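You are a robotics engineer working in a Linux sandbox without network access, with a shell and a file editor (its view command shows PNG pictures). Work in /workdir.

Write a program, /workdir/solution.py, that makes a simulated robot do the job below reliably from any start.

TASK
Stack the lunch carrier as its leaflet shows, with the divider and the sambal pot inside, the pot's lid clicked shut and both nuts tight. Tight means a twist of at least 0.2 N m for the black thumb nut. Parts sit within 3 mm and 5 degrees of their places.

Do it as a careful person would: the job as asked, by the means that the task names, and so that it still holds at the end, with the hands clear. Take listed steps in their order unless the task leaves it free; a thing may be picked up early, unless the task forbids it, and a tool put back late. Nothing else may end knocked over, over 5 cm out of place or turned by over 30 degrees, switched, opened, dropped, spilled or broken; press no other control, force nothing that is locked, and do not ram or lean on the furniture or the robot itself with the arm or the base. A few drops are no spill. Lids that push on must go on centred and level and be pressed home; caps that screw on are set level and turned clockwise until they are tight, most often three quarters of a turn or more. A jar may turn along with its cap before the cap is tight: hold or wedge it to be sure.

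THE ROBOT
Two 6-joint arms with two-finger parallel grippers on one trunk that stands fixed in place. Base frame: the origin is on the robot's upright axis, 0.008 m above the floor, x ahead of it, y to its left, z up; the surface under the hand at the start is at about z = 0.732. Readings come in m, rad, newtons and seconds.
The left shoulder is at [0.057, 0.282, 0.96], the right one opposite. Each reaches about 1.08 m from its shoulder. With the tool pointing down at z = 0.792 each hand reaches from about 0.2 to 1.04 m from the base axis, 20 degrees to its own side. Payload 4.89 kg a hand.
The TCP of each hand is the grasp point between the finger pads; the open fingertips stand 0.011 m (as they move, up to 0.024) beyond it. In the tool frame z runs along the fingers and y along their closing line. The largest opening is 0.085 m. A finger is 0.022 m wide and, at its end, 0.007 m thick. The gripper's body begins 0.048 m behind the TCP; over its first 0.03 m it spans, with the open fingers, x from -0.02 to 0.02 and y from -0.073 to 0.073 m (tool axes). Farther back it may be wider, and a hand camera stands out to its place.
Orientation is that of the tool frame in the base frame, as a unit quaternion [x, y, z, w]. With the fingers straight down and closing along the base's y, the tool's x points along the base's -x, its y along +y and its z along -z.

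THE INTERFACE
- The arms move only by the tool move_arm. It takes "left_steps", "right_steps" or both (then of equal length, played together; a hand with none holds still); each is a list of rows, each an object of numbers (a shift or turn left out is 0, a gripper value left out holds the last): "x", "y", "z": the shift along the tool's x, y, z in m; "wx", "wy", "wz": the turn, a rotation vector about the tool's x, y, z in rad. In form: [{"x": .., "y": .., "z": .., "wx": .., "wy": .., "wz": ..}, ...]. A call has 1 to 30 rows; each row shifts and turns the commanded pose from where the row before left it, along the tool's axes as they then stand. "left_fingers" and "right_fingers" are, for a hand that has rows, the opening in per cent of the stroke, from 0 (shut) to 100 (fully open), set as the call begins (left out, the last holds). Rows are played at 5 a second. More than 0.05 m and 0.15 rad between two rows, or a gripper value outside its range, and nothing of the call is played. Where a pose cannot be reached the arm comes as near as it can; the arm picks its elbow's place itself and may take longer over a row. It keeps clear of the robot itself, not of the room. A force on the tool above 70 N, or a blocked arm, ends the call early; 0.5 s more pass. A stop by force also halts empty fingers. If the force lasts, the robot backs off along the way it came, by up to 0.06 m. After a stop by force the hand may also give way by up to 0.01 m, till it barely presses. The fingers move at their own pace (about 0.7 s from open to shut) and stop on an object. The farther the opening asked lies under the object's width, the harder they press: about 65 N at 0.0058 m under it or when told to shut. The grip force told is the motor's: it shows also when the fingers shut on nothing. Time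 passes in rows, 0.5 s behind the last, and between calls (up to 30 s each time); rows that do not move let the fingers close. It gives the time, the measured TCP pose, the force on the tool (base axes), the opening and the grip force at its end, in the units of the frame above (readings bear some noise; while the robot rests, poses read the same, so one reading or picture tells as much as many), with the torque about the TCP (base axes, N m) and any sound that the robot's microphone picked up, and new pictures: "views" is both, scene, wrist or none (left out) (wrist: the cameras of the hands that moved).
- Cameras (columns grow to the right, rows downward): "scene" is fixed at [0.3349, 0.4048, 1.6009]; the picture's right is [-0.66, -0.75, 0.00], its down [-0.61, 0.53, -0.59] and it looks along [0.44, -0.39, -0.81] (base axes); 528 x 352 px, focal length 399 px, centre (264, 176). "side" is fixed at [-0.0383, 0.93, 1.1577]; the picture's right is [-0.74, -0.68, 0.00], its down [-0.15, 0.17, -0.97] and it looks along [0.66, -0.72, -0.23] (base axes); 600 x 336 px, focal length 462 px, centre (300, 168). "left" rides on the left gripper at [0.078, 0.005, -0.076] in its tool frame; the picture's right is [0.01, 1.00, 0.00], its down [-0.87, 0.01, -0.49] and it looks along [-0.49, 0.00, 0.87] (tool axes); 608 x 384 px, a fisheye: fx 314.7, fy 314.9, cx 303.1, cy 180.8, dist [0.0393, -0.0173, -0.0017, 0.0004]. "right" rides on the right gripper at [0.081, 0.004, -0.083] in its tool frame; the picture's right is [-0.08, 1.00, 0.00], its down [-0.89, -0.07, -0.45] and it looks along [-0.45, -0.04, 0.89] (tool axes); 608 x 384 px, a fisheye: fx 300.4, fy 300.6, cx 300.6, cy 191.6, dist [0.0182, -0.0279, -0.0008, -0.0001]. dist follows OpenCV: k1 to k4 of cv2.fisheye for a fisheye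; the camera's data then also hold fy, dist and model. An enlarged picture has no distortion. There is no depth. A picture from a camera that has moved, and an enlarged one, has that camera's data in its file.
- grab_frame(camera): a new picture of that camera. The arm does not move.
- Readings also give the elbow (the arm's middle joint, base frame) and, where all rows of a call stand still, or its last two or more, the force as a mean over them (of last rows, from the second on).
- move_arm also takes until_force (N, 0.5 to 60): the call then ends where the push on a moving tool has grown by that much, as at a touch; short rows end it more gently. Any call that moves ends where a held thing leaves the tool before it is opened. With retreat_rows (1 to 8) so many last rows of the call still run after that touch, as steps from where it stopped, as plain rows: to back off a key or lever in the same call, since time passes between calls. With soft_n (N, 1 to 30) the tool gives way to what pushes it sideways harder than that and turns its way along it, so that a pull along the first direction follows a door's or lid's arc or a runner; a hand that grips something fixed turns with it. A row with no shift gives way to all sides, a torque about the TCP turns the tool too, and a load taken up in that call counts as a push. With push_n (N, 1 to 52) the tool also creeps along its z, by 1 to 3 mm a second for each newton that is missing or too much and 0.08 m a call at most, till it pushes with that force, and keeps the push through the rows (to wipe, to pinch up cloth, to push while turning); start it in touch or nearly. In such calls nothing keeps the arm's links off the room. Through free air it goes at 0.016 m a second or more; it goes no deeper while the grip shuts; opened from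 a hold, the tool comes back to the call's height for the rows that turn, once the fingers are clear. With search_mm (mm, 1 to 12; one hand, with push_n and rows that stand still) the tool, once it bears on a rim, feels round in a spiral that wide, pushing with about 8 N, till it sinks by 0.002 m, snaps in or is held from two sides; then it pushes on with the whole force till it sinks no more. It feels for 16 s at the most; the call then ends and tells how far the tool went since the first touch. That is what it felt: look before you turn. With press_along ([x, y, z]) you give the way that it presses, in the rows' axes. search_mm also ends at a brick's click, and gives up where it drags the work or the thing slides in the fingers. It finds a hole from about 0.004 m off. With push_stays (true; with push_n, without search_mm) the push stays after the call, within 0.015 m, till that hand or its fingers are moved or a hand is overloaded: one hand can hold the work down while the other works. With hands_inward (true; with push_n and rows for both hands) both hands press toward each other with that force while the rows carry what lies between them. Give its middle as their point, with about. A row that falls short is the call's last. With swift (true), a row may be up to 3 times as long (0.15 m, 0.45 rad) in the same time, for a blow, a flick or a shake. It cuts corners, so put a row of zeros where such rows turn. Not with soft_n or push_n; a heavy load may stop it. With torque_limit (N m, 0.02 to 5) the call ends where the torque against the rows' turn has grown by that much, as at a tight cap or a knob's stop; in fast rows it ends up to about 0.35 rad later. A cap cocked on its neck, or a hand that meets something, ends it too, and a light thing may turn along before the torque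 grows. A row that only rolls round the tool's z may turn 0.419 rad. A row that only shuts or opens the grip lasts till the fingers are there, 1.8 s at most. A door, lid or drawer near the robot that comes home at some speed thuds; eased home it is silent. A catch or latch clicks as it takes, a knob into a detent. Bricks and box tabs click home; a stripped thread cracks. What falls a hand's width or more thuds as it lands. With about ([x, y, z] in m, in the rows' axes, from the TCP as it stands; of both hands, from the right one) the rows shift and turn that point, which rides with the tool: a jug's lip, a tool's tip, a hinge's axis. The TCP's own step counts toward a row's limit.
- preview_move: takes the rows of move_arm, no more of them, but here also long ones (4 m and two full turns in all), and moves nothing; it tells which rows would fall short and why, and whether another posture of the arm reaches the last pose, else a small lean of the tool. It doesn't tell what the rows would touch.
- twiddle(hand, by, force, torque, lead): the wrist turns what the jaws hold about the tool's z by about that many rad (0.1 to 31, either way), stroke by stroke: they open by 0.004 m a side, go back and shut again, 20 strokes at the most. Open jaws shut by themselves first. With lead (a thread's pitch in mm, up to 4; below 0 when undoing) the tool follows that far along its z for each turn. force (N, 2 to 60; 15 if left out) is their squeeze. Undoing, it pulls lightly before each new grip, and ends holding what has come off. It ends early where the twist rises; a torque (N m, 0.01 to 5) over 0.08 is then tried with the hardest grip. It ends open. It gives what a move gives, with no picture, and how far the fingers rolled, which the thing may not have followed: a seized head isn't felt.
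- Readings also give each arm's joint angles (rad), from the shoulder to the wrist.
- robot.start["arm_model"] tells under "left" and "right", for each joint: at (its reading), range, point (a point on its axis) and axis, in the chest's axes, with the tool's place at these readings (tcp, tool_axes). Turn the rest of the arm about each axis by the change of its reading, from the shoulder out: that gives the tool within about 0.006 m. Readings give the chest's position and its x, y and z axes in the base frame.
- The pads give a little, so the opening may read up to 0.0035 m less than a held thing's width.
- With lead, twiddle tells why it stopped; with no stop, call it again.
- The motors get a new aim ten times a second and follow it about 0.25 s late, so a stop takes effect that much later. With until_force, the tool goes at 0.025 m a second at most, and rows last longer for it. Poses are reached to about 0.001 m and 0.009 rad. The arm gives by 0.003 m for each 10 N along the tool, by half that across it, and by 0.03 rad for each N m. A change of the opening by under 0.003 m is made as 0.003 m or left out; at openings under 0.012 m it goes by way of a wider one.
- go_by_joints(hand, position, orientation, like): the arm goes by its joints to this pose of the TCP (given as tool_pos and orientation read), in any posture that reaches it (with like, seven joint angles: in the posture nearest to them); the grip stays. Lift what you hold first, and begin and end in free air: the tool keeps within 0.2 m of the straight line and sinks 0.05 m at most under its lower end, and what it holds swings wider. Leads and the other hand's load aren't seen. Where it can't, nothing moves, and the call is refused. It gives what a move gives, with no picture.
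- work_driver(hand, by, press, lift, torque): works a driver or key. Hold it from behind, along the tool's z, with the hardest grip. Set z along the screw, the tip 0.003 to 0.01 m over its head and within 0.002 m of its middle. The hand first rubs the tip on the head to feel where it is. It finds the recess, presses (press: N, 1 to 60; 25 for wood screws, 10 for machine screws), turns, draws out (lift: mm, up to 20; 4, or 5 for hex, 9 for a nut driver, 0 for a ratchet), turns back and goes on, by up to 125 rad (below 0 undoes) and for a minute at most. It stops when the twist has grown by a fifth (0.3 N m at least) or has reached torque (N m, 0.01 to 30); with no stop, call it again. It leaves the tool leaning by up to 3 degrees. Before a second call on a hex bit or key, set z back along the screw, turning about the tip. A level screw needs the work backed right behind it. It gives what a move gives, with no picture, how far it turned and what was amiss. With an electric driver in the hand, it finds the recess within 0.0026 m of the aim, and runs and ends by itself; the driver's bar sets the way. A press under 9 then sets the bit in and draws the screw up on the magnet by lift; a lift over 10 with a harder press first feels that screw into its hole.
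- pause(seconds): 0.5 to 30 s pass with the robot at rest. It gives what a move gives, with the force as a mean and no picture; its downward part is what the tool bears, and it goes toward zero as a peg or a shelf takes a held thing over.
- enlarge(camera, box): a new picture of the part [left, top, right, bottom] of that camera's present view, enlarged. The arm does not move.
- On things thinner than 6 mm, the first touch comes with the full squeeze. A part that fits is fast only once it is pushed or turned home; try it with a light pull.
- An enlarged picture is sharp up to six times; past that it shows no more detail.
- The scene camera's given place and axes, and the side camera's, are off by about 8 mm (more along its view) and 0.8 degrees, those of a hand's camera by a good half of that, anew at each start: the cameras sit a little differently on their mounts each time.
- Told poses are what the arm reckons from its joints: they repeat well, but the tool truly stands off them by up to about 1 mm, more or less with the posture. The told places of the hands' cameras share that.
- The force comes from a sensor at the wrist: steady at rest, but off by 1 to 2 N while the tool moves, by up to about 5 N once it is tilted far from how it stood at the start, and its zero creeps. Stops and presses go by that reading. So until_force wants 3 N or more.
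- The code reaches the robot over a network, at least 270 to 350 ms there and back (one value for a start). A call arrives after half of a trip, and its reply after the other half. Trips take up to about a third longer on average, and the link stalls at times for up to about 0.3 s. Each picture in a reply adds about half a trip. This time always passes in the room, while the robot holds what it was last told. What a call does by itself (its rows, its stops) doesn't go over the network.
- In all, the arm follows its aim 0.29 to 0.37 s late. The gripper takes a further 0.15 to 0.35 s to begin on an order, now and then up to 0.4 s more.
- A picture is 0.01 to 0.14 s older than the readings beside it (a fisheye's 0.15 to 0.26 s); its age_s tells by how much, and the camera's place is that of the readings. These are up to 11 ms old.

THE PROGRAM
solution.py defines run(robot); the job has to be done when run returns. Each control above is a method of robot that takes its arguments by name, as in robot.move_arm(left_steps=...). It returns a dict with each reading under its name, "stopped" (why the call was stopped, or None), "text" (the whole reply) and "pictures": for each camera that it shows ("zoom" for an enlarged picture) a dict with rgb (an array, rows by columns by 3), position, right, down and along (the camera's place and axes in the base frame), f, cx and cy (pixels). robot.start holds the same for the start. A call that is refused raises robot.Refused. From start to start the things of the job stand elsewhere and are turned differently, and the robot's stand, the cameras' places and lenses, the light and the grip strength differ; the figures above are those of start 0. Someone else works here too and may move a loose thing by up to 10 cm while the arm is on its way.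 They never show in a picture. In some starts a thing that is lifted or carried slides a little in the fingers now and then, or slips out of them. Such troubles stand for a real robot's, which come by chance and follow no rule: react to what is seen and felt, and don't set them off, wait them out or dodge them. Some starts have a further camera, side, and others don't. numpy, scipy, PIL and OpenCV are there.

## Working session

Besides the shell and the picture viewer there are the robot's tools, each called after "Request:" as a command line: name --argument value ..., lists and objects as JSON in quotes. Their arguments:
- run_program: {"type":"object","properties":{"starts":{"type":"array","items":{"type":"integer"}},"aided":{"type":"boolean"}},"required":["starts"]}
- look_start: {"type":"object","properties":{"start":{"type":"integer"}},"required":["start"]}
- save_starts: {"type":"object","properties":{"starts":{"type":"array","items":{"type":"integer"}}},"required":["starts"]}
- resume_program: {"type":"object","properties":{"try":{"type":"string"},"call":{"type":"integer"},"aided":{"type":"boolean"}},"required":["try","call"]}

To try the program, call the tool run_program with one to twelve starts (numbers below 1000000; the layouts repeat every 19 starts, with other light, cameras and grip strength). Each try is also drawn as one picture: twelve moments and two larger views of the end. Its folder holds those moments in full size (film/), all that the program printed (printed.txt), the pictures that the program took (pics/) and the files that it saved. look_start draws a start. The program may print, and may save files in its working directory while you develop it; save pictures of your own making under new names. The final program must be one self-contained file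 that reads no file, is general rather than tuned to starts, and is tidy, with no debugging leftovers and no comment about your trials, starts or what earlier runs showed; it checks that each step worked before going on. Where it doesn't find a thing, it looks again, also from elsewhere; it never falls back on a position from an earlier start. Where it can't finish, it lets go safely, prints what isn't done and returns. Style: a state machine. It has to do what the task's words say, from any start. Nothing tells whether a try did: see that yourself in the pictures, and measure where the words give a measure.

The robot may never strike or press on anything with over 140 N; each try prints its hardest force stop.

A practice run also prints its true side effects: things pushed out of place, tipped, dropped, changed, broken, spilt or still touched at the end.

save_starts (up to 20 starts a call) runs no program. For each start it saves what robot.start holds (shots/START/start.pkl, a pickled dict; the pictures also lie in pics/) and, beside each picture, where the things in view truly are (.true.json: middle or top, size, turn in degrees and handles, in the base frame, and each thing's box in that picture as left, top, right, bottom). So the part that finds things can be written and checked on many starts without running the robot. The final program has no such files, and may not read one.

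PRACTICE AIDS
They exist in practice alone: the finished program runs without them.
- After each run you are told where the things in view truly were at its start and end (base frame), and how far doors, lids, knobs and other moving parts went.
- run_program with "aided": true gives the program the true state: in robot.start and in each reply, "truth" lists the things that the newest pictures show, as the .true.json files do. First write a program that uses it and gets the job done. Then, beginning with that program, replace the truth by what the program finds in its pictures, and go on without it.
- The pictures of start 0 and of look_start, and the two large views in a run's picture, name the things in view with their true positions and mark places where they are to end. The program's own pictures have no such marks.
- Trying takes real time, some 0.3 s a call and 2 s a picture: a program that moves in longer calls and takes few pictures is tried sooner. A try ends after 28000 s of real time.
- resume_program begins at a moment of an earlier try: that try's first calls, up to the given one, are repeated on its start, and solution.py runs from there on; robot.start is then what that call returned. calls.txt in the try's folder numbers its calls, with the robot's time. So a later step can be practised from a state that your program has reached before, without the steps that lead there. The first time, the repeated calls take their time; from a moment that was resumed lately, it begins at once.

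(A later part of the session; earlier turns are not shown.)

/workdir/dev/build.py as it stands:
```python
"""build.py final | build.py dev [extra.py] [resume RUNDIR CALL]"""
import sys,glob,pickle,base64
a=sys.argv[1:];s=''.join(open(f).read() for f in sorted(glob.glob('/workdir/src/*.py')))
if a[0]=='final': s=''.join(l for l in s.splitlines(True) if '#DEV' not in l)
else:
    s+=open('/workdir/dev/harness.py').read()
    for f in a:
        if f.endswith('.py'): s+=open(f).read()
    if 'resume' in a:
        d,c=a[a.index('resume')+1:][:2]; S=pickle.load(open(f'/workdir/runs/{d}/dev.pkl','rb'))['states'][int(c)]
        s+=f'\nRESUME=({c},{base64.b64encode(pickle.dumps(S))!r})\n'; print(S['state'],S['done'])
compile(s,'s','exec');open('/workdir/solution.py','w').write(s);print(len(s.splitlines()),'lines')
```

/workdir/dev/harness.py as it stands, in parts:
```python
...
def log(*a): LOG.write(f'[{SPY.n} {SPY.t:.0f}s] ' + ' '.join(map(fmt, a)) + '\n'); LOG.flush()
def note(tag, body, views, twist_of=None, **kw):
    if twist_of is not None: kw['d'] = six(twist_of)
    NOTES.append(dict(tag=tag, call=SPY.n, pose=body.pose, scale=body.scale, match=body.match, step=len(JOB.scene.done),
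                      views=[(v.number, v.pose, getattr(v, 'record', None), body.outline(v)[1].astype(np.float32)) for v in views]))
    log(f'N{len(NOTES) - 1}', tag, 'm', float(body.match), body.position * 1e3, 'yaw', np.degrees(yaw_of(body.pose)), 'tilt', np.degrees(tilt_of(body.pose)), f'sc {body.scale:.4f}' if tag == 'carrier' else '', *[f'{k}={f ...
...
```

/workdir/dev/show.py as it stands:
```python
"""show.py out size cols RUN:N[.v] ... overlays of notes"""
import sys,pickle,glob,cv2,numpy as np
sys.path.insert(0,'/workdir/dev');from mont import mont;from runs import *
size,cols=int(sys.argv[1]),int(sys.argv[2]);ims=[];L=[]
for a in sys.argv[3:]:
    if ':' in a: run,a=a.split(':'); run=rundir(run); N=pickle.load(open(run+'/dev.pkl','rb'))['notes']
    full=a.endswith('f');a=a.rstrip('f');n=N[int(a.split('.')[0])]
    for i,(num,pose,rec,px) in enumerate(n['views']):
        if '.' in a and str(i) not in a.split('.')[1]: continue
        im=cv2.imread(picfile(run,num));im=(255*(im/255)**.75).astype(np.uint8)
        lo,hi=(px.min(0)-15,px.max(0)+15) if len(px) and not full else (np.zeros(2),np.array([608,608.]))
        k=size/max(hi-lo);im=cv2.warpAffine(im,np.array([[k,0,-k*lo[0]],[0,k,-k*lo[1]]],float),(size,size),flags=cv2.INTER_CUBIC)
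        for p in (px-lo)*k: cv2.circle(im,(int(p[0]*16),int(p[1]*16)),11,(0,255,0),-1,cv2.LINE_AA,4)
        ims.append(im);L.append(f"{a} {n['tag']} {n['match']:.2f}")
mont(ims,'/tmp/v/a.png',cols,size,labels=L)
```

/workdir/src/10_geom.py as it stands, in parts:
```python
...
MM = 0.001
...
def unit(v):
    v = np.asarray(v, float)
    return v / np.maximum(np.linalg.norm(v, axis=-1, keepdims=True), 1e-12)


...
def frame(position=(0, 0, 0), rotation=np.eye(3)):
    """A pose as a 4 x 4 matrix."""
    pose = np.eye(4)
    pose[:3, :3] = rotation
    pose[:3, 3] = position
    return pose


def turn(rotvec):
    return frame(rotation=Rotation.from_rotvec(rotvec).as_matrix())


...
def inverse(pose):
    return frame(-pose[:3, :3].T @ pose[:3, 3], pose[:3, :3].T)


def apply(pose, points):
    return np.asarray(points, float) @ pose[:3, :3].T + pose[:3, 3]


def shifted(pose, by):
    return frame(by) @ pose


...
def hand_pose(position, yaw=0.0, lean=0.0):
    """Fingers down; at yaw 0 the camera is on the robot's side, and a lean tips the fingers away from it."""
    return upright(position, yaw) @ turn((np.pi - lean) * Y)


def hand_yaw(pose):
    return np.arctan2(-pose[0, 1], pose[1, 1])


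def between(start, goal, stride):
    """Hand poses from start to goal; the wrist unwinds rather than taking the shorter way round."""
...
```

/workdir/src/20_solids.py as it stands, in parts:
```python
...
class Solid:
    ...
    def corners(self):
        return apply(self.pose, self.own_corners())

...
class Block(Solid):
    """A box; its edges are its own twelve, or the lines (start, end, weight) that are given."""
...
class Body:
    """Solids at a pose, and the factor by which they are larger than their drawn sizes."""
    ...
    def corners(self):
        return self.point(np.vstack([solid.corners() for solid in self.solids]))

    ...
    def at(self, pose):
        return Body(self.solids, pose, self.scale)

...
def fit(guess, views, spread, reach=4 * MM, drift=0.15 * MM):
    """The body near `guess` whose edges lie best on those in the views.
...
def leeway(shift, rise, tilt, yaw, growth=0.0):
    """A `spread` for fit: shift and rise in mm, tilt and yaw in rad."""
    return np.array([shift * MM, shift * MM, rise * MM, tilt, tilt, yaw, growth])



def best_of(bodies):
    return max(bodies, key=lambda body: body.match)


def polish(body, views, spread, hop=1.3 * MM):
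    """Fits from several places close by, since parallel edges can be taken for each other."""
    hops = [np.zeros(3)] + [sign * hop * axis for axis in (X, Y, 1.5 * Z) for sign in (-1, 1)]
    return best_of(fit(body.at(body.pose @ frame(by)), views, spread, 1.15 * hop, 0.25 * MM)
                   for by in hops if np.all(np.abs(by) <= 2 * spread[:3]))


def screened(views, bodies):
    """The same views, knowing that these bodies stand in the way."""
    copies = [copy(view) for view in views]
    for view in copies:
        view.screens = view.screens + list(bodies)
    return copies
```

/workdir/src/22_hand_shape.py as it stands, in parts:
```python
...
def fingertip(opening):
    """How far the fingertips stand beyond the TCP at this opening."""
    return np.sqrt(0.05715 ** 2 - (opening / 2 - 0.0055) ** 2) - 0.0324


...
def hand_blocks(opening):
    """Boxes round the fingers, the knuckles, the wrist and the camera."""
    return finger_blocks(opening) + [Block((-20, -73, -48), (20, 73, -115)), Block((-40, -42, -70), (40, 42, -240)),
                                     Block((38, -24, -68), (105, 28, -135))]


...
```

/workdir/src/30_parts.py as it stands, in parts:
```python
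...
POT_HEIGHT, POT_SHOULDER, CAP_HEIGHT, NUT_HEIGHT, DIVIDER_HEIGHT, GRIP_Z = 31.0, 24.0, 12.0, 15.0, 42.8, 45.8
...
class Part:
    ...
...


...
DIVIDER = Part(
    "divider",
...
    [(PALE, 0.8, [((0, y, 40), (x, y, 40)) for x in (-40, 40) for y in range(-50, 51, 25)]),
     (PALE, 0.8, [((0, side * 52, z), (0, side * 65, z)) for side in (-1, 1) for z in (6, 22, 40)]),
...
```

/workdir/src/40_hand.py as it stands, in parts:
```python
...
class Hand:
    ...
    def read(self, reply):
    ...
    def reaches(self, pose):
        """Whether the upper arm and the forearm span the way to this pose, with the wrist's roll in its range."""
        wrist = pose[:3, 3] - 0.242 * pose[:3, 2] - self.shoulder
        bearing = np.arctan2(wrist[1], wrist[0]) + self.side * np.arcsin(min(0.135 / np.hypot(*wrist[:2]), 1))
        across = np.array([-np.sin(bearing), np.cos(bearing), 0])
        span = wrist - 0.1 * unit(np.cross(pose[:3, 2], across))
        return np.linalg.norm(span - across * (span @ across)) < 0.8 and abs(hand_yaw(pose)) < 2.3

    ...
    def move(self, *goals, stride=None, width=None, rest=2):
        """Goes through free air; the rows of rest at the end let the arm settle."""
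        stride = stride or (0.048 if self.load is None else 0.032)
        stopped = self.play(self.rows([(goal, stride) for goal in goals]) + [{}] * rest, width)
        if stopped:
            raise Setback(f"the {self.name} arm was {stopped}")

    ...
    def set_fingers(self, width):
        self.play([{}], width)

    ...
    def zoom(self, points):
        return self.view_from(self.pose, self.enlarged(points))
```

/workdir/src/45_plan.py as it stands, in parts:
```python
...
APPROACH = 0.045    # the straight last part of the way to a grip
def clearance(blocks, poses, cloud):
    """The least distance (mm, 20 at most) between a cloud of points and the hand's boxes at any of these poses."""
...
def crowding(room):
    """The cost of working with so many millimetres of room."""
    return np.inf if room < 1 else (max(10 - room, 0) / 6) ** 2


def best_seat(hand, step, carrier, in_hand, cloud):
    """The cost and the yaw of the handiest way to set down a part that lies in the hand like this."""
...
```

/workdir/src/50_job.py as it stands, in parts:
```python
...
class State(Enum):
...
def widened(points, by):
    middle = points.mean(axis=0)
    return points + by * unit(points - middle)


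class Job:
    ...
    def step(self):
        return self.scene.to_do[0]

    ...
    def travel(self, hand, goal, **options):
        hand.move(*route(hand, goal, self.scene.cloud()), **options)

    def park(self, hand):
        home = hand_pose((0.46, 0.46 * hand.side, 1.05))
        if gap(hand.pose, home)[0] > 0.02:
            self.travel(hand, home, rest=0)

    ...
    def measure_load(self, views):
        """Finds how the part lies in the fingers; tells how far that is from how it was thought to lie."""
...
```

```bash
cd /workdir && cat > dev/ed.py <<'E'
def ed(f,*pairs):
    import glob
    p=glob.glob(f'/workdir/src/{f}*')[0] if f[0].isdigit() else '/workdir/'+f; s=open(p).read()
    for a,b in zip(pairs[::2],pairs[1::2]):
        if '…' in a:
            x,y=a.split('…'); assert s.count(x)==1,(s.count(x),x); i=s.index(x); j=s.index(y,i+len(x)) if y else len(s); s=s[:i]+b+s[j:]
        else: assert s.count(a)==1,(s.count(a),a); s=s.replace(a,b)
    open(p,'w').write(s)
E
PYTHONPATH=dev python - <<'E'
from ed import ed
ed('30','''    depth: float = 0.0 ''','''    squeeze: float = np.inf                     # by how much the opening asked may lie under that
    depth: float = 0.0 ''',
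'width=42, depth','width=42, squeeze=2.5, depth','width=44.9, depth','width=44.9, squeeze=2.5, depth',
'''    "divider", [Block((-1.55, -57.6, 0), (1.55, 57.6, DIVIDER_HEIGHT), spacing=2)],
''','''    "divider",
    [Block((-1.55, -57.6, 0), (1.55, 57.6, DIVIDER_HEIGHT), spacing=2),
     Block((0, 0, 1), (0, 0, 1), lines=[((-1, y, 0), (1, y, 0), 3) for y in (-57.6, 57.6)], spacing=0.5)],
''')
ed('45','''    """The ways to take a part: a cost and the tool's pose."""''','''    """The ways to take a part: a cost, the tool's pose, and a label shared by those that set it down alike."""''',
'''    for middle, yaw, cost in part.holds:''','''    for index, (middle, yaw, cost) in enumerate(part.holds):''',
'''hand_yaw(tool) ** 2, tool
''','''hand_yaw(tool) ** 2, tool, (0 if part.is_round else index, lean)
''',
'''    best = np.inf, None
    for cost, tool in''','''    best, seat_costs = (np.inf, None), {}
    for cost, tool, label in''',
'''        if cost >= best[0] or not all…        if cost < best[0]:
            best = cost, tool''','''        if cost >= best[0] or not all(hand.reaches(pose) for pose in (tool, before, shifted(tool, APPROACH * Z))):
            continue
        if label not in seat_costs:
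            seat_costs[label] = best_seat(hand, step, carrier, inverse(tool) @ body.pose, cloud)[0]
        cost += seat_costs[label]
        if cost < best[0]:
            cost += crowding(clearance(blocks, between(tool, before, 0.02), cloud))
''',
'''    least = 30.0
    for pose in poses:''','''    least = 20.0
    for pose in poses:''','(mm, 30 at most)','(mm, 20 at most)',
'''    for yaw in step.part.symmetries:''','''    for yaw in np.radians(np.arange(0, 360, 10 if step.part.is_round else 180)):''')
ed('30','''    def symmetries(self):…

def bowl''','''    def is_round(self):
        return not (self.oblong or self.ears)
''')
ed('50','if len(step.part.symmetries) == 2:','if not step.part.is_round:',
'''    PICK = auto()
''','''    PICK = auto()
    INSPECT = auto()
''',
'''    def size(self''','''    def other(self, hand):
        return self.hands["left" if hand.name == "right" else "right"]

    def size(self''',
'''        for other in self.hands.values():
            if other is not hand:
                self.park(other)
''','''        self.park(self.other(hand))
''',
'''        pads = frame((fingertip(hand…        note("load"''','''        if self.step.part is DIVIDER:
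            held = fit(before, views, np.array([MM, 3 * MM, 0, 0, 0.01, 0.01, 0]))
        else:
            pads = frame((fingertip(hand.opening) - self.size(self.step.part.depth)) * Z)
            slides = [frame(by * MM * Z) for by in (0, 5, 10)] + [turn(by * Y) for by in (-0.24, -0.12, 0.12, 0.24)]
            held = best_of(fit(before.at(hand.pose @ pads @ slide @ inverse(pads) @ hand.load.pose), views,
                               leeway(3, 3, 0.06, 0.04)) for slide in slides)
            held = polish(held, views, leeway(1.5, 1.5, 0.03, 0.02))
''',
'''        hand.set_fingers(0)
        hand.load''','''        hand.set_fingers(max(self.size(part.width) - part.squeeze * MM, 0))
        hand.load''',
'''        self.measure_load([hand.zoom(widened(hand.held.corners(), 8 * MM))])
        return State.CARRY
''','''        self.measure_load([hand.zoom(widened(hand.held.corners(), 8 * MM))])
        return State.INSPECT

    def inspect(self):
        """The divider is edge-on to the camera of the hand that holds it, so the other hand looks at its face."""
        if self.step.part is not DIVIDER:
            return State.CARRY
        hand, other = self.hand, self.other(self.hand)
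        self.travel(hand, hand_pose((0.56, 0.08 * hand.side, 1.04)), rest=0)
        marks = widened(hand.held.corners(), 15 * MM)
        facing = hand_pose((0, 0, 0), hand.side * np.pi / 2, 0.7)
        sight = other.bracket[:3, 3] + 0.3 * unit([-0.35, 0, 1])
        other.move(shifted(facing, marks.mean(axis=0) - apply(facing, sight)))
        hand.read(other.reply)
        views = screened([other.zoom(marks)], [Body(hand_blocks(hand.opening), hand.pose)])
        self.park(other)
        starts = [hand.pose @ frame(by * MM * Z) @ turn(angle * Y) @ hand.load.pose
                  for by in (0, 8) for angle in np.linspace(-0.4, 0.4, 9)]
        held = best_of(fit(hand.held.at(start), views, np.array([0, 5 * MM, 5 * MM, 0.08, 0, 0, 0]), 6 * MM)
                       for start in starts)
        note("inspect", held, views, twist_of=inverse(hand.held.pose) @ held.pose)  #DEV
        hand.load = held.at(inverse(hand.pose) @ held.pose)
        self.measure_load([hand.zoom(widened(hand.held.corners(), 8 * MM))])
        return State.CARRY
''',
'''over its seat", State.CARRY)''','''over its seat", State.INSPECT)''')
ed('48',"round(b.match, 2))","round(float(b.match), 2))")
E
python dev/build.py dev
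```

```text
1535 lines
```

Request:
run_program --starts '[3,10,17,18]' --aided true

```text
start 3: the program ran to its end; ended at 228 s after 114 calls; force stops 0; side effects: sambal pot broken; picture: runs/010_start3/film.png
truly, at the start (base frame, m): green tin middle [0.695, 0.03, 0.827], turned -61.0 degrees; blue divider middle [0.771, -0.344, 0.766], turned 98.0 degrees; yellow tin middle [0.671, 0.296, 0.773], turned -136.0 degrees; sambal pot middle [0.503, -0.09, 0.75], turned -52.0 degrees; red tin middle [0.507, 0.231, 0.773], turned 83.0 degrees; green lid middle [0.761, -0.237, 0.758], turned -127.0 degrees; carrying handle middle [0.632, -0.205, 0.773], turned 87.0 degrees; orange lid middle [0.563, -0.207, 0.751], turned 69.0 degrees; black thumb nut middle [0.518, -0.327, 0.742], turned -86.0 degrees; black thumb nut middle [0.587, -0.263, 0.752], turned 94.0 degrees; tin board middle [0.583, 0.273, 0.739], turned -70.0 degrees; lid board middle [0.687, -0.242, 0.747], turned -82.0 degrees; checked tea towel middle [0.619, 0.585, 0.757], its own corners [[0.59, 0.656, 0.736], [0.706, 0.651, 0.736], [0.621, 0.524, 0.736], [0.483, 0.557, 0.736]], 21% lying open; lunch carrier leaflet middle [0.917, 0.054, 0.867], turned -85.0 degrees
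truly, at the end (base frame, m): green tin middle [0.695, 0.03, 0.827], turned -61.0 degrees; blue divider middle [0.693, 0.03, 0.76], turned 119.0 degrees; yellow tin middle [0.694, 0.031, 0.814], turned 119.0 degrees; sambal pot middle [0.503, -0.091, 0.75], turned -52.0 degrees; red tin middle [0.507, 0.231, 0.773], turned 83.0 degrees; green lid middle [0.761, -0.237, 0.758], turned -127.0 degrees; carrying handle middle [0.632, -0.205, 0.773], turned 87.0 degrees; orange lid middle [0.563, -0.207, 0.751], turned 69.0 degrees; black thumb nut middle [0.518, -0.327, 0.742], turned -86.0 degrees; black thumb nut middle [0.587, -0.263, 0.752], turned 94.0 degrees; lid board middle [0.687, -0.242, 0.747], turned -82.0 degrees; checked tea towel middle [0.619, 0.585, 0.757], its own corners [[0.59, 0.656, 0.736], [0.706, 0.651, 0.736], [0.621, 0.524, 0.736], [0.483, 0.557, 0.736]], 21% lying open; tin board middle [0.583, 0.273, 0.739], turned -70.0 degrees; lunch carrier leaflet middle [0.917, 0.054, 0.867], turned -85.0 degrees
pick: the sambal pot isn't in the fingers
not done: sambal pot, orange lid, red tin, green lid, handle, thumb nut, thumb nut

start 10: the program ran to its end; ended at 491 s after 263 calls; force stops 0; side effects: tin nut1 is still touched; picture: runs/010_start10/film.png
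truly, at the start (base frame, m): green tin middle [0.762, -0.038, 0.833], turned 50.0 degrees; blue divider middle [0.93, -0.381, 0.772], turned 81.0 degrees; yellow tin middle [0.849, 0.222, 0.78], turned -147.0 degrees; sambal pot middle [0.652, -0.139, 0.756], turned 109.0 degrees; red tin middle [0.664, 0.284, 0.78], turned -151.0 degrees; green lid middle [0.933, -0.25, 0.764], turned 40.0 degrees; carrying handle middle [0.821, -0.253, 0.779], turned -111.0 degrees; orange lid middle [0.758, -0.26, 0.757], turned 118.0 degrees; black thumb nut middle [0.68, -0.318, 0.748], turned 74.0 degrees; black thumb nut middle [0.8, -0.363, 0.758], turned -91.0 degrees; tin board middle [0.762, 0.212, 0.746], turned -87.0 degrees; checked tea towel middle [0.725, 0.528, 0.763], its own corners [[0.689, 0.596, 0.742], [0.804, 0.603, 0.742], [0.734, 0.467, 0.742], [0.592, 0.486, 0.742]], 21% lying open; lid board middle [0.853, -0.296, 0.753], turned -85.0 degrees
truly, at the end (base frame, m): green tin middle [0.761, -0.037, 0.833], turned 50.0 degrees; blue divider middle [0.759, -0.036, 0.766], turned 50.0 degrees; yellow tin middle [0.762, -0.038, 0.82], turned -130.0 degrees; sambal pot middle [0.763, -0.038, 0.814], turned 110.0 degrees; red tin middle [0.762, -0.038, 0.872], turned -130.0 degrees; green lid middle [0.762, -0.037, 0.908], turned 50.0 degrees; carrying handle middle [0.762, -0.037, 0.932], turned -130.0 degrees; orange lid middle [0.763, -0.038, 0.829], turned 118.0 degrees; black thumb nut middle [0.68, -0.318, 0.748], turned 74.0 degrees; black thumb nut middle [0.8, -0.364, 0.803], turned -91.0 degrees; lid board middle [0.853, -0.296, 0.753], turned -85.0 degrees; checked tea towel middle [0.725, 0.528, 0.763], its own corners [[0.689, 0.596,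 0.742], [0.804, 0.603, 0.742], [0.734, 0.467, 0.742], [0.592, 0.486, 0.742]], 21% lying open
pick: the thumb nut isn't in the fingers
not done: thumb nut, thumb nut

start 17: the program ran to its end; ended at 254 s after 119 calls; force stops 0; side effects: divider is still touched; picture: runs/010_start17/film.png
truly, at the start (base frame, m): green tin middle [0.715, 0.008, 0.843], turned -107.0 degrees; blue divider middle [0.742, -0.351, 0.778], turned 90.0 degrees; yellow tin middle [0.548, 0.286, 0.783], turned 21.0 degrees; sambal pot middle [0.505, -0.09, 0.761], turned 137.0 degrees; red tin middle [0.771, 0.254, 0.785], turned -127.0 degrees; green lid middle [0.726, -0.211, 0.769], turned 110.0 degrees; carrying handle middle [0.616, -0.236, 0.785], turned 128.0 degrees; orange lid middle [0.525, -0.286, 0.762], turned 131.0 degrees; black thumb nut middle [0.618, -0.356, 0.763], turned -132.0 degrees; black thumb nut middle [0.46, -0.332, 0.753], turned 18.0 degrees; lid board middle [0.649, -0.269, 0.758], turned -75.0 degrees; tin board middle [0.709, 0.237, 0.75], turned -95.0 degrees
truly, at the end (base frame, m): green tin middle [0.715, 0.008, 0.843], turned -107.0 degrees; blue divider middle [0.716, 0.008, 0.837], turned 73.0 degrees; yellow tin middle [0.548, 0.286, 0.783], turned 21.0 degrees; sambal pot middle [0.505, -0.09, 0.761], turned 137.0 degrees; red tin middle [0.771, 0.254, 0.785], turned -127.0 degrees; green lid middle [0.726, -0.211, 0.769], turned 110.0 degrees; carrying handle middle [0.616, -0.236, 0.785], turned 128.0 degrees; orange lid middle [0.525, -0.286, 0.762], turned 131.0 degrees; black thumb nut middle [0.618, -0.356, 0.763], turned -132.0 degrees; black thumb nut middle [0.46, -0.332, 0.753], turned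 18.0 degrees; lunch carrier leaflet middle [0.951, -0.006, 0.877], turned -95.0 degrees; tin board middle [0.709, 0.237, 0.75], turned -95.0 degrees; lid board middle [0.649, -0.269, 0.758], turned -75.0 degrees; checked tea towel middle [0.744, 0.567, 0.767], its own corners [[0.728, 0.642, 0.746], [0.841, 0.618, 0.746], [0.737, 0.506, 0.746], [0.606, 0.562, 0.746]], 21% lying open
insert: the divider was stopped 3 mm over its seat
insert: the divider was stopped 3 mm over its seat
insert: the divider was stopped 3 mm over its seat
insert: the divider was stopped 3 mm over its seat
not done: divider, yellow tin, sambal pot, orange lid, red tin, green lid, handle, thumb nut, thumb nut

start 18: the program ran to its end; ended at 503 s after 260 calls; force stops 0; side effects: tin red is still touched; picture: runs/010_start18/film.png
truly, at the start (base frame, m): green tin middle [0.813, 0.059, 0.837], turned -163.0 degrees; blue divider middle [0.922, -0.31, 0.773], turned 105.0 degrees; yellow tin middle [0.776, 0.327, 0.781], turned 154.0 degrees; sambal pot middle [0.604, 0.066, 0.756], turned -15.0 degrees; red tin middle [0.569, 0.29, 0.781], turned 62.0 degrees; green lid middle [0.907, -0.178, 0.764], turned 64.0 degrees; carrying handle middle [0.703, -0.167, 0.78], turned -169.0 degrees; orange lid middle [0.71, -0.257, 0.756], turned -44.0 degrees; black thumb nut middle [0.646, -0.348, 0.747], turned -35.0 degrees; black thumb nut middle [0.792, -0.357, 0.758], turned -143.0 degrees; tin board middle [0.706, 0.279, 0.745], turned -72.0 degrees; lid board middle [0.834, -0.236, 0.752], turned -73.0 degrees
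truly, at the end (base frame, m): green tin middle [0.814, 0.059, 0.837], turned -163.0 degrees; blue divider middle [0.814, 0.057, 0.766], turned -163.0 degrees; yellow tin middle [0.815, 0.059, 0.823], turned -163.0 degrees; sambal pot middle [0.816, 0.06, 0.817], turned -24.0 degrees; red tin middle [0.869, 0.134, 0.998], turned 9.0 degrees; green lid middle [0.907, -0.178, 0.764], turned 64.0 degrees; carrying handle middle [0.703, -0.167, 0.78], turned -169.0 degrees; orange lid middle [0.816, 0.06, 0.833], turned -59.0 degrees; black thumb nut middle [0.646, -0.348, 0.747], turned -35.0 degrees; black thumb nut middle [0.792, -0.357, 0.758], turned -143.0 degrees; lunch carrier leaflet middle [1.033, 0.079, 0.872], turned -80.0 degrees; tin board middle [0.706, 0.279, 0.745], turned -72.0 degrees
align: the sambal pot has slid in the fingers
press: the right arm was stopped in row 3 (right hand): the held thing left the tool; the commanded pose is now the measured one
carry: the carrier isn't where it was
find_carrier: the carrier wasn't found
find_carrier: the carrier wasn't found
find_carrier: the carrier wasn't found
not done: red tin, green lid, handle, thumb nut, thumb nut
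```

```bash
cd /workdir && cat > dev/lg <<'E'
#!/bin/bash
# lg RUN START 'from-regex' ['to-regex'] [grep]
f=$(ls -d /workdir/runs/$(printf %03d $1)_*start$2)/log.txt
sed -n "/$3/,/${4:-ZZZZ}/p" $f | grep -E "${5:-.}" | sed -E "s/move_arm //; s/_steps//; s/'(left|right)_fingers'/f/; s/the force on the tool[^\"']*//; s/ +/ /g; s/[',]//g; s/\[ /[/g; s/ \]/]/g" | cut -c1-${W:-170}
E
chmod +x dev/lg; dev/lg 10 3 'PICK sambal'; echo; dev/lg 10 10 'PICK sambal' 'FIND_PART red' ' f:|load|host|insert|press|check|heard|push_n'; echo; dev/lg 10 17 'PICK div' 'ZZ' 'load|insp|insert' | head -16;  python dev/show.py 400 4 10_3:26f 10_17:4f 10_10:-1f 10_18:-1f -2f
```

```text
[108 216s] ===== PICK sambal pot cpu 24
[109 219s] . {right: 4} [503.8 -90.8 813.4] F[-0.1 -0.2 0.2] T[0.04 -0.02 0.01] o57.2 g0.0 
[110 219s] N26 near m 0.83 [503.35 -90.42 734.44] yaw 0.00 tilt 0.00 cost=0.68 moved=[0.11 0.09 0.02]
[111 223s] . {right: 9 until_force: 4.0} [502.3 -90.5 768.8] F[0.2 -0.1 0.1] T[0.04 0.02 0.0] o57.2 g0.0 
[112 225s] . {right: 1 f: 46.71} [502.6 -90.9 767.8] F[0.1 -0.3 0.6] T[0.08 0.02 0.01] o40.4 g0.1 {stopped: stopped in row 1 (right hand): the held thing left the tool; t
[113 228s] . {right: 7} [502.4 -90.7 812.9] F[0.0 -0.7 -0.1] T[0.14 -0.03 -0.02] o40.0 g0.0 
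[114 228s] N27 load m 0.20 [501.78 -89.84 778.02] yaw -0.11 tilt 5.06 d=[2.15 3.22 1.63 85.09 -23.85 1.73]
[114 228s] SETBACK the sambal pot isnt in the fingers
[114 228s] ===== GIVE_UP sambal pot cpu 25

[114 221s] N27 load m 0.81 [652.69 -140.1 785.28] yaw -0.17 tilt 0.23 d=[-0.3 -0.79 0.61 0.98 3.88 1.03]
[119 228s] N29 load m 0.82 [766.91 -95.81 972.29] yaw 0.39 tilt 0.05 d=[0.1 0.08 0.19 -0.35 0.69 0.22]
[122 234s] N30 load m 0.85 [762.05 -38.05 818.32] yaw -0.18 tilt 0.05 d=[-0.23 0.26 -0.23 0.15 -0.32 0.03]
[122 234s] N31 host m 0.78 [761.54 -37.7 740.19] yaw 50.00 tilt 0.00 moved=[0.36 0.23 -0.41]
[122 234s] N32 host1 m 0.70 [761.83 -37.59 740.19] yaw 50.00 tilt 0.00 moved=[0.29 0.11 0.]
[123 237s] before insert [-0.69 0.35 0.14 -0.77 0.25 0.]
[124 240s] inserted True 0.52
[131 248s] N35 check m 0.74 [760.73 -37.91 798.58] yaw -0.18 tilt 0.46 d=[-0.36 0.02 -0.2 0.4 7.97 -0.01]
[142 267s] N38 load m 0.92 [757.83 -261.4 795.56] yaw -0.01 tilt 0.49 d=[-0.13 -1.01 0.15 0.56 3.47 -0.06]
[147 273s] N40 load m 0.92 [750.81 -97.22 979.24] yaw 0.25 tilt 0.29 d=[-0.08 0.17 -0.26 1.75 2.93 -0.25]
[150 280s] N41 load m 0.96 [761.3 -38.62 841.87] yaw 0.09 tilt 0.18 d=[-0.11 -0.14 0.1 -0.96 -2.3 -0.75]
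[150 280s] N42 host m 0.84 [760.96 -38.03 740.92] yaw 50.03 tilt 0.00 moved=[-0.13 0.03 0.1]
[150 280s] N43 host1 m 0.92 [761.06 -37.94 740.92] yaw 50.03 tilt 0.00 moved=[0.1 0.09 0.]
[151 282s] before insert [0.54 -0.36 -0.1 -7.64 -1.88 1.22]
[152 285s] inserted True 1.88
[158 294s] press touch 0.65
[159 298s] . {right: 12 push_n: 52} [761.9 -36.9 857.8] F[-8.6 -3.5 51.6] T[-0.03 0.4 0.05] o0.0 g42.8 {heard: snap}
[159 298s] pressed -1.45
[161 301s] press touch -0.95
[166 308s] N46 check m 0.91 [763.14 -39.11 823.1] yaw 0.09 tilt 0.10 d=[0.86 -0.63 0.47 -1.72 -0.39 0.11]

[51 101s] N3 load m 0.97 [741.61 -350.35 801.39] yaw 90.54 tilt 0.13 d=[-0.23 -0.08 -0. -2.27 0. -2.]
[55 114s] N4 inspect m 0.62 [527.88 -80.38 989.3] yaw 90.08 tilt 0.24 d=[0.02 0.73 0.18 -1.74 -0.27 -0.08]
[56 114s] N5 load m 0.96 [528.6 -80.15 989.3] yaw 90.04 tilt 0.19 d=[-0.72 0.16 -0. -1.15 0. 0.61]
[61 121s] N7 load m 0.96 [689.64 9.53 948.06] yaw 72.83 tilt 0.26 d=[0.01 -0.35 0. 2.62 -0. 1.29]
[64 127s] N8 load m 0.95 [717. 8.32 814.71] yaw 73.36 tilt 0.26 d=[0.04 0.14 -0. -1.62 -0. 0.99]
[65 130s] before insert [-0.05 -0.01 -0.04 -3.42 -2.97 1.64]
[66 135s] inserted True 2.63
[72 152s] N12 inspect m 0.70 [528.4 -81.72 989.04] yaw 89.91 tilt 0.33 d=[0.01 -0.64 0.23 0.68 -0.15 0.08]
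[73 152s] N13 load m 0.96 [527.68 -81.49 989.04] yaw 90.05 tilt 0.29 d=[0.72 0.35 0. 0.89 0. -2.43]
[78 160s] N15 load m 0.96 [689.35 9.7 947.91] yaw 73.40 tilt 0.25 d=[0.13 -0.36 0. -0.88 -0. 1.71]
[81 165s] N16 load m 0.94 [716.55 8.36 815.76] yaw 73.43 tilt 0.53 d=[-0.42 0.23 -0. 0.64 -0. -0.5]
[82 168s] before insert [0.27 -0.33 -0.22 -1.35 1.78 2.61]
[83 173s] inserted True 2.85
[89 190s] N20 inspect m 0.69 [528.4 -81.34 989.89] yaw 90.10 tilt 0.26 d=[-0. 0.98 -0.01 -0.61 0.06 -0.03]
[90 190s] N21 load m 0.96 [529.09 -81.46 989.89] yaw 90.11 tilt 0.23 d=[-0.7 -0.09 -0. 0.51 0. -0.26]
[95 198s] N23 load m 0.96 [688.61 10.13 947.95] yaw 73.29 tilt 0.08 d=[0.14 -0.05 0. -1.18 -0. 0.42]
```

View /tmp/v/a.png

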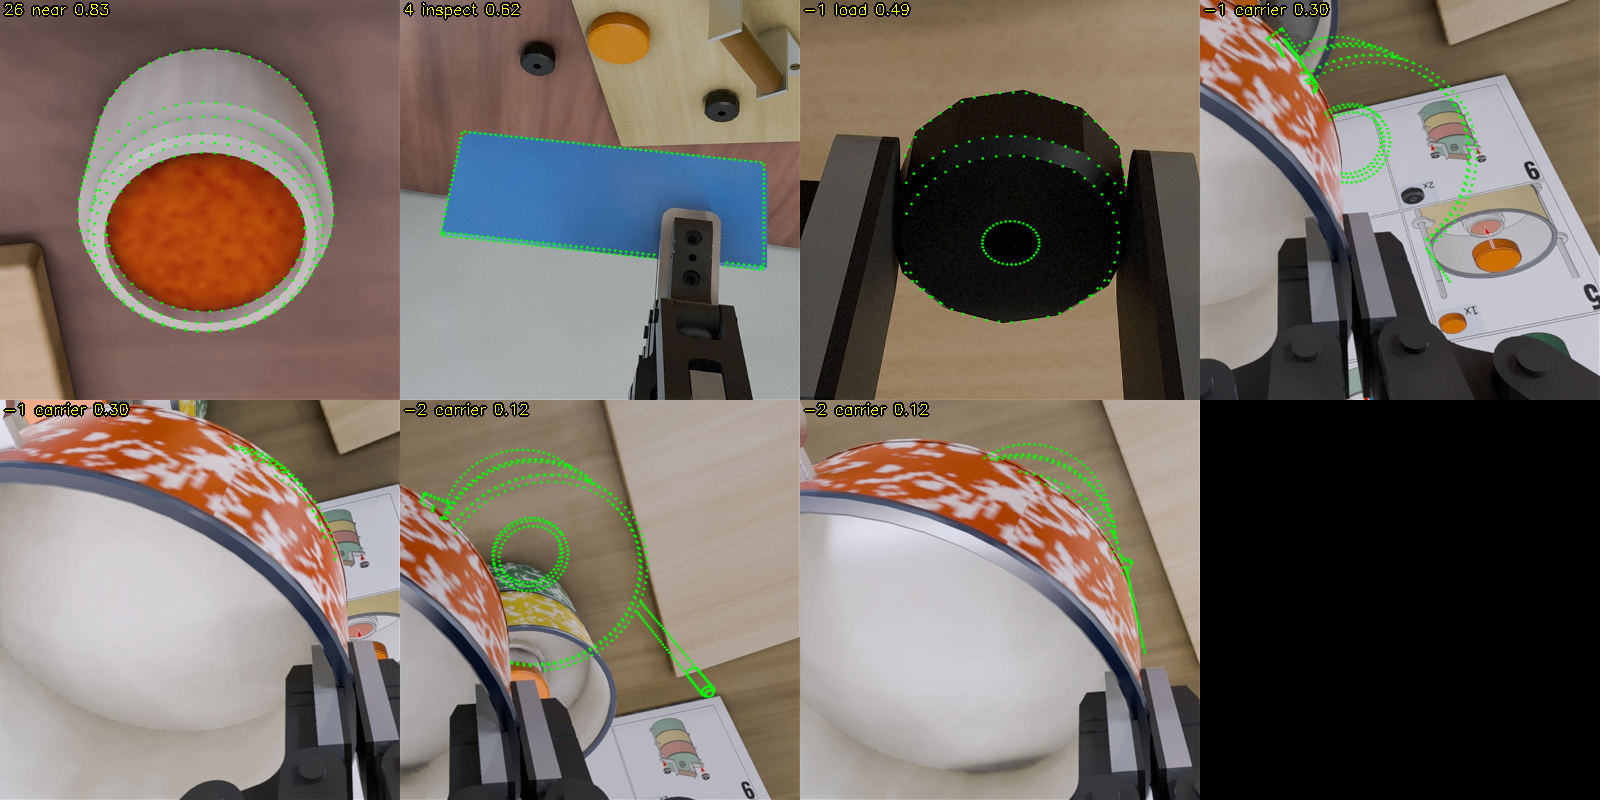

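```bash
cd /workdir && W=250 dev/lg 10 3 '^.112 ' '^.113 ' | head -1;  for s in 10 18; do dev/lg 10 $s 'PICK sambal' 'INSPECT' ' \. '; dev/lg 10 $s 'PICK orange' 'INSPECT' ' \. ' | tail -2; done; dev/lg 10 18 'INSPECT sambal' 'FIND_CARRIER' 'N[0-9]|insert|press|SETB'; dev/lg 10 18 'RELEASE orange' 'CHECK' ' \. '; dev/lg 10 10 'FIND_PART red' 'ZZ' 'N[0-9]|insert|press|SETB'
```

```text
[112 225s] . {right: 1 f: 46.71} [502.6 -90.9 767.8] F[0.1 -0.3 0.6] T[0.08 0.02 0.01] o40.4 g0.1 {stopped: stopped in row 1 (right hand): the held thing left the tool; the commanded pose is now the measured one heard: crack stopped in row 1 (right h
[109 214s] . {right: 4} [652.7 -139.8 820.6] F[-0.4 0.4 0.5] T[-0.06 -0.05 0.02] o57.6 g0.1 
[111 217s] . {right: 10 until_force: 4.0} [653.2 -140. 775.4] F[-0.4 -0.1 0.4] T[0.01 -0.04 0.03] o57.6 g0.0 
[112 219s] . {right: 1 f: 46.39} [653.5 -140. 775.7] F[-0.4 -0.2 0.7] T[-0.01 -0.04 0.02] o41.2 g6.2 
[113 221s] . {right: 7} [653. -139.6 820.3] F[0.0 0.0 0.3] T[-0.01 0.0 0.0] o41.2 g6.2 
[140 265s] . {right: 1 f: 49.79} [755. -261.2 778.7] F[-0.5 -0.5 3.1] T[0.0 -0.01 0.03] o44.9 g15.3 
[141 267s] . {right: 7} [755.1 -261.1 823.] F[-0.3 0.1 0.2] T[-0.02 -0.05 0.01] o44.9 g15.9 
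[109 222s] . {right: 4} [595.7 66.3 818.1] F[0.7 0.1 0.4] T[-0.01 0.1 0.01] o60.1 g0.1 
[111 225s] . {right: 9 until_force: 4.0} [602.9 66.5 774.8] F[0.2 0.0 0.2] T[0.01 0.02 0.01] o60.1 g0.0 
[112 226s] . {right: 1 f: 49.68} [602.8 66.4 775.] F[0.5 -0.1 0.7] T[0.0 0.05 0.01] o43.7 g6.3 
[113 229s] . {right: 7} [602.6 66.4 819.8] F[0.6 0.2 -0.7] T[0.0 0.09 -0.02] o43.7 g5.8 
[144 280s] . {right: 1 f: 53.31} [707.3 -256.5 775.3] F[-0.2 -0.7 1.4] T[0.1 0.02 0.01] o46.4 g0.6 
[145 283s] . {right: 7} [707.1 -256.7 820.3] F[0.4 -0.3 0.0] T[0.06 0.06 0.01] o46.4 g1.3 
[118 236s] N28 stack m 0.57 [814.31 59.99 737.53] yaw 17.24 tilt 0.00 
[119 236s] N29 load m 0.77 [816.29 20.33 1006.2] yaw -12.91 tilt 0.12 d=[0.16 -0.18 0.05 0.08 0.86 -0.16]
[122 243s] N30 load m 0.88 [814.3 60.16 814.27] yaw -12.86 tilt 0.21 d=[1.23 0.41 5.82 0.1 -3.51 -1.04]
[122 243s] SETBACK the sambal pot has slid in the fingers
[123 243s] N31 load m 0.88 [814.31 60.08 814.19] yaw -12.86 tilt 0.20 d=[-0.02 -0.05 0.08 0.53 -0.07 -0.08]
[126 250s] N32 load m 0.80 [813.75 60.02 820.94] yaw -12.83 tilt 0.39 d=[-0.08 -0.41 -0.05 -1.22 0.26 0.27]
[126 250s] N33 host m 0.69 [814.4 59.85 737.49] yaw 17.15 tilt 0.00 moved=[0.09 -0.14 -0.04]
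[126 250s] N34 host1 m 0.54 [814.68 59.33 737.49] yaw 17.15 tilt 0.00 moved=[0.28 -0.52 0.]
[127 253s] before insert [0.78 0.01 -0.18 -5.82 -1.8 1.11]
[128 255s] inserted True 0.65
[129 255s] N35 seated m 0.00 [814.16 59.79 799.95] yaw -12.77 tilt 0.35 
[135 264s] N36 stack m 0.51 [814.25 60.34 737.43] yaw 17.17 tilt 0.00 
[135 264s] N37 check m 0.70 [813.26 60.94 800.16] yaw -12.83 tilt 0.92 d=[-1.09 0.36 0.96 -4.18 15.51 -0.]
[140 272s] N38 part m 0.89 [710.01 -256.57 749.76] yaw 0.16 tilt 0.00 likeness=0.89
[142 275s] N39 near m 0.86 [710.28 -256.85 749.66] yaw 0.16 tilt 0.00 cost=0.44 moved=[0.26 -0.28 -0.1]
[146 283s] N40 load m 0.93 [709.99 -256.88 794.82] yaw 0.13 tilt 0.18 d=[0.04 0.1 -0.17 -2.91 0.98 0.98]
[150 289s] N41 stack m 0.50 [814.14 60.25 737.73] yaw 17.17 tilt 0.00 
[151 289s] N42 load m 0.93 [812.73 20.3 1017.39] yaw -12.99 tilt 0.15 d=[-0.12 0.18 0.05 1.84 1.16 -0.26]
[154 296s] N43 load m 0.91 [814.79 60.03 845.04] yaw -13.05 tilt 0.38 d=[0.05 -0.24 -0.03 -1.16 -0.98 0.9]
[154 296s] N44 host m 0.74 [813.74 60.76 738.72] yaw 17.17 tilt 0.00 moved=[-0.4 0.51 0.99]
[154 296s] N45 host1 m 0.83 [813.91 60.33 738.72] yaw 17.17 tilt 0.00 moved=[0.17 -0.43 0.]
[155 299s] before insert [-0.07 -0.28 0.08 3.63 2.13 -1.62]
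[156 302s] inserted False -5.67
[157 302s] N46 seated m 0.00 [813.5 60.51 820.01] yaw -13.15 tilt 0.24 
[161 309s] SETBACK the right arm was stopped in row 3 (right hand): the held thing left the tool; the commanded pose is now the measured one
[164 314s] press touch 1.09
[165 317s] pressed -1.21
[167 321s] press touch -0.31
[172 328s] N47 stack m 0.47 [815.8 60.41 738.] yaw 17.41 tilt 0.00 
[172 328s] N48 check m 0.77 [816.75 60.91 824.64] yaw -13.05 tilt 0.77 d=[0.82 0.71 -0.68 12.35 -5.22 0.08]
[178 340s] N49 part m 0.75 [569.42 289.58 748.29] yaw 62.26 tilt 0.00 likeness=0.77
[180 344s] N50 near m 0.77 [569.41 290.09 748.75] yaw 62.33 tilt 0.00 cost=0.08 moved=[-0.02 0.51 0.46]
[184 352s] N51 load m 0.75 [566.21 292.45 790.53] yaw 63.09 tilt 3.47 d=[0.03 0.31 -1.32 -47.81 0.96 -12.24]
[188 361s] N52 stack m 0.45 [815.16 59.63 738.72] yaw 17.21 tilt 0.00 
[188 361s] SETBACK the carrier isnt where it was
[158 304s] . {right: 1 f: 64.49} [810.8 61.4 845.5] F[0.3 0.0 1.0] T[0.03 0.05 0.0] o55.4 g0.1 
[159 305s] . {right: 3} [807.7 62.1 863.3] F[0.3 -0.6 -0.1] T[0.1 0.06 0.0] o55.4 g0.1 
[160 307s] . {right: 1 f: 0.0} [807.4 62.4 865.7] F[-1.2 0.3 6.0] T[0.05 0.2 -0.01] o0.0 g42.1 
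[161 309s] . {right: 4} [814.4 60.6 873.4] F[-0.1 -0.3 0.4] T[0.07 -0.02 -0.02] o0.0 g30.8 {stopped: stopped in row 3 (right hand): the held thing left the tool; the comm
[162 310s] . {right: 1 f: 0.0} [814.5 60.6 873.4] F[0.7 -0.9 0.2] T[0.15 0.09 -0.01] o0.0 g31.3 
[163 312s] . {right: 3} [813.1 61.1 874.9] F[0.5 -0.8 0.1] T[0.14 0.06 0.0] o0.0 g31.8 
[164 314s] . {right: 8 until_force: 4.0} [814. 60.7 864.4] F[0.2 -0.9 1.6] T[0.14 0.02 0.01] o0.0 g42.0 {stopped: "stopped in row 8 (right hand): s line as far along as t
[165 317s] . {right: 12 push_n: 52} [814.3 61.5 862.1] F[-5.9 -3.0 51.6] T[0.06 0.33 -0.01] o0.0 g42.2 {heard: snap}
[166 319s] . {right: 5} [814.8 61.5 862.4] F[0.2 0.5 29.5] T[0.2 0.07 0.02] o0.0 g41.9 
[167 321s] . {right: 3 until_force: 4.0} [815.5 61.5 863.] F[-1.5 -0.7 4.2] T[0.12 0.13 0.01] o0.0 g41.8 {stopped: "stopped in row 3 (right hand): s line as far along as 
[168 323s] . {right: 7} [816.1 61.3 881.6] F[0.8 -0.7 0.3] T[0.12 0.12 -0.02] o0.0 g32.1 
[172 322s] N47 part m 0.78 [664.25 283.85 750.45] yaw 29.40 tilt 0.00 likeness=0.74
[174 326s] N48 near m 0.78 [664.11 284.1 750.7] yaw 29.37 tilt 0.00 cost=0.06 moved=[-0.14 0.25 0.25]
[178 333s] N49 load m 0.78 [662.55 286.93 792.53] yaw 29.49 tilt 3.25 d=[-0.38 0.32 -0.46 -41.85 5.36 -1.32]
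[182 341s] N50 stack m 0.57 [762.09 -38.11 740.99] yaw 50.09 tilt 0.00 
[183 341s] N51 load m 0.76 [832.36 -96.4 948.4] yaw 50.51 tilt 0.11 d=[0.24 -0.34 0.77 2.15 -0.34 -0.77]
[186 348s] N52 load m 0.76 [762.43 -38.93 895.72] yaw 50.00 tilt 0.14 d=[-0.24 -0.15 -0.26 -0.46 -1.16 -0.12]
[186 348s] N53 host m 0.68 [761.16 -37.75 741.42] yaw 49.93 tilt 0.00 moved=[-0.93 0.36 0.43]
[186 348s] N54 host1 m 0.56 [761.1 -38.24 741.42] yaw 49.95 tilt 0.00 moved=[-0.07 -0.49 0.]
[187 351s] before insert [0.13 0.81 0.35 2.18 0.97 1.34]
[188 355s] inserted True -1.69
[189 355s] N55 seated m 0.00 [762.2 -37.46 842.56] yaw 50.00 tilt 0.28 
[195 364s] N56 stack m 0.60 [761.95 -37.75 739.64] yaw 50.21 tilt 0.00 
[195 364s] N57 check m 0.77 [762.11 -37.81 842.37] yaw 50.04 tilt 0.16 d=[0.05 -0.17 -0.1 0.67 2.71 2.03]
[201 379s] N58 part m 0.70 [932.92 -251.22 752.28] yaw 40.24 tilt 0.00 likeness=0.92
[203 383s] N59 near m 0.71 [932.58 -251.01 752.33] yaw 40.24 tilt 0.00 cost=0.07 moved=[-0.34 0.21 0.05]
[207 390s] N60 load m 0.69 [932.18 -251.64 796.75] yaw 40.27 tilt 0.49 d=[0.03 -0.47 -0.02 0.71 -8.54 -2.31]
[211 398s] N61 stack m 0.62 [762.56 -38.3 739.51] yaw 50.22 tilt 0.00 
[212 398s] N62 load m 0.66 [817.03 -53.88 1008.4] yaw 49.86 tilt 0.41 d=[-0.43 -0.03 -0.25 3.82 0.65 3.94]
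[215 404s] N63 load m 0.68 [762.66 -37.49 929.44] yaw 50.46 tilt 0.31 d=[0.87 -0.16 0.17 -4.25 -6.15 -2.36]
[215 404s] N64 host m 0.76 [761.49 -38.25 741.49] yaw 50.01 tilt 0.00 moved=[-1.08 0.05 1.98]
[215 404s] N65 host1 m 0.76 [761.24 -38.05 741.49] yaw 50.00 tilt 0.00 moved=[-0.25 0.2 -0.]
[216 407s] before insert [-0.15 -0.06 0.46 -0.17 3.57 -0.31]
[217 411s] inserted True -0.89
[218 411s] N66 seated m 0.00 [761.76 -38.01 896.34] yaw 49.84 tilt 0.29 
[224 419s] N67 stack m 0.64 [761.89 -38.36 740.93] yaw 49.95 tilt 0.00 
[224 419s] N68 check m 0.75 [762.02 -38.13 896.51] yaw 49.94 tilt 0.32 d=[0.26 0.05 -0.16 -5.46 1.3 -1.22]
[229 429s] N69 part m 0.73 [821.04 -253.64 752.14] yaw 68.60 tilt 0.00 likeness=0.76
[231 434s] N70 near m 0.79 [821.11 -253.61 752.24] yaw 68.55 tilt 0.00 cost=0.13 moved=[0.07 0.03 0.1]
[235 441s] N71 load m 0.71 [820.6 -252.7 796.79] yaw 68.91 tilt 0.15 d=[-0.56 0.86 0.45 2.37 1.33 -6.33]
[239 448s] N72 stack m 0.58 [762.29 -38.51 740.62] yaw 50.19 tilt 0.00 
[240 448s] N73 load m 0.67 [692.85 37.66 969.17] yaw 50.09 tilt 0.34 d=[0.54 -0.32 -0.28 2.8 -2.08 3.94]
[243 454s] N74 load m 0.73 [761.78 -39.25 935.65] yaw 49.96 tilt 0.31 d=[-0.14 0.17 0.01 1.34 0.57 2.18]
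[243 454s] N75 host m 0.66 [761.65 -38.18 741.36] yaw 50.01 tilt 0.00 moved=[-0.64 0.34 0.75]
[243 454s] N76 host1 m 0.79 [761.64 -37.96 741.36] yaw 50.01 tilt 0.00 moved=[-0.01 0.21 0.]
[244 457s] before insert [0.73 0.28 -0.38 0.01 -3.51 -0.91]
[245 462s] inserted True 0.17
[246 462s] N77 seated m 0.00 [761.95 -37.8 905.26] yaw 49.96 tilt 0.07 
[252 470s] N78 stack m 0.62 [761.99 -38.43 741.37] yaw 49.96 tilt 0.00 
[252 470s] N79 check m 0.79 [762.07 -37.98 904.71] yaw 49.85 tilt 0.14 d=[0.39 0.23 -0.39 1.99 1.42 -2.86]
[257 480s] N80 part m 0.77 [800.29 -364.19 751.92] yaw -0.01 tilt 0.00 likeness=0.94
[259 483s] N81 near m 0.75 [800.46 -364.14 752.01] yaw -0.01 tilt 0.00 cost=0.15 moved=[0.17 0.05 0.09]
[263 490s] N82 load m 0.49 [799.92 -364.38 796.19] yaw -0.01 tilt 0.21 d=[0.11 -0.13 0.82 3.55 0.87 0.03]
[263 490s] SETBACK the thumb nut isnt in the fingers
```

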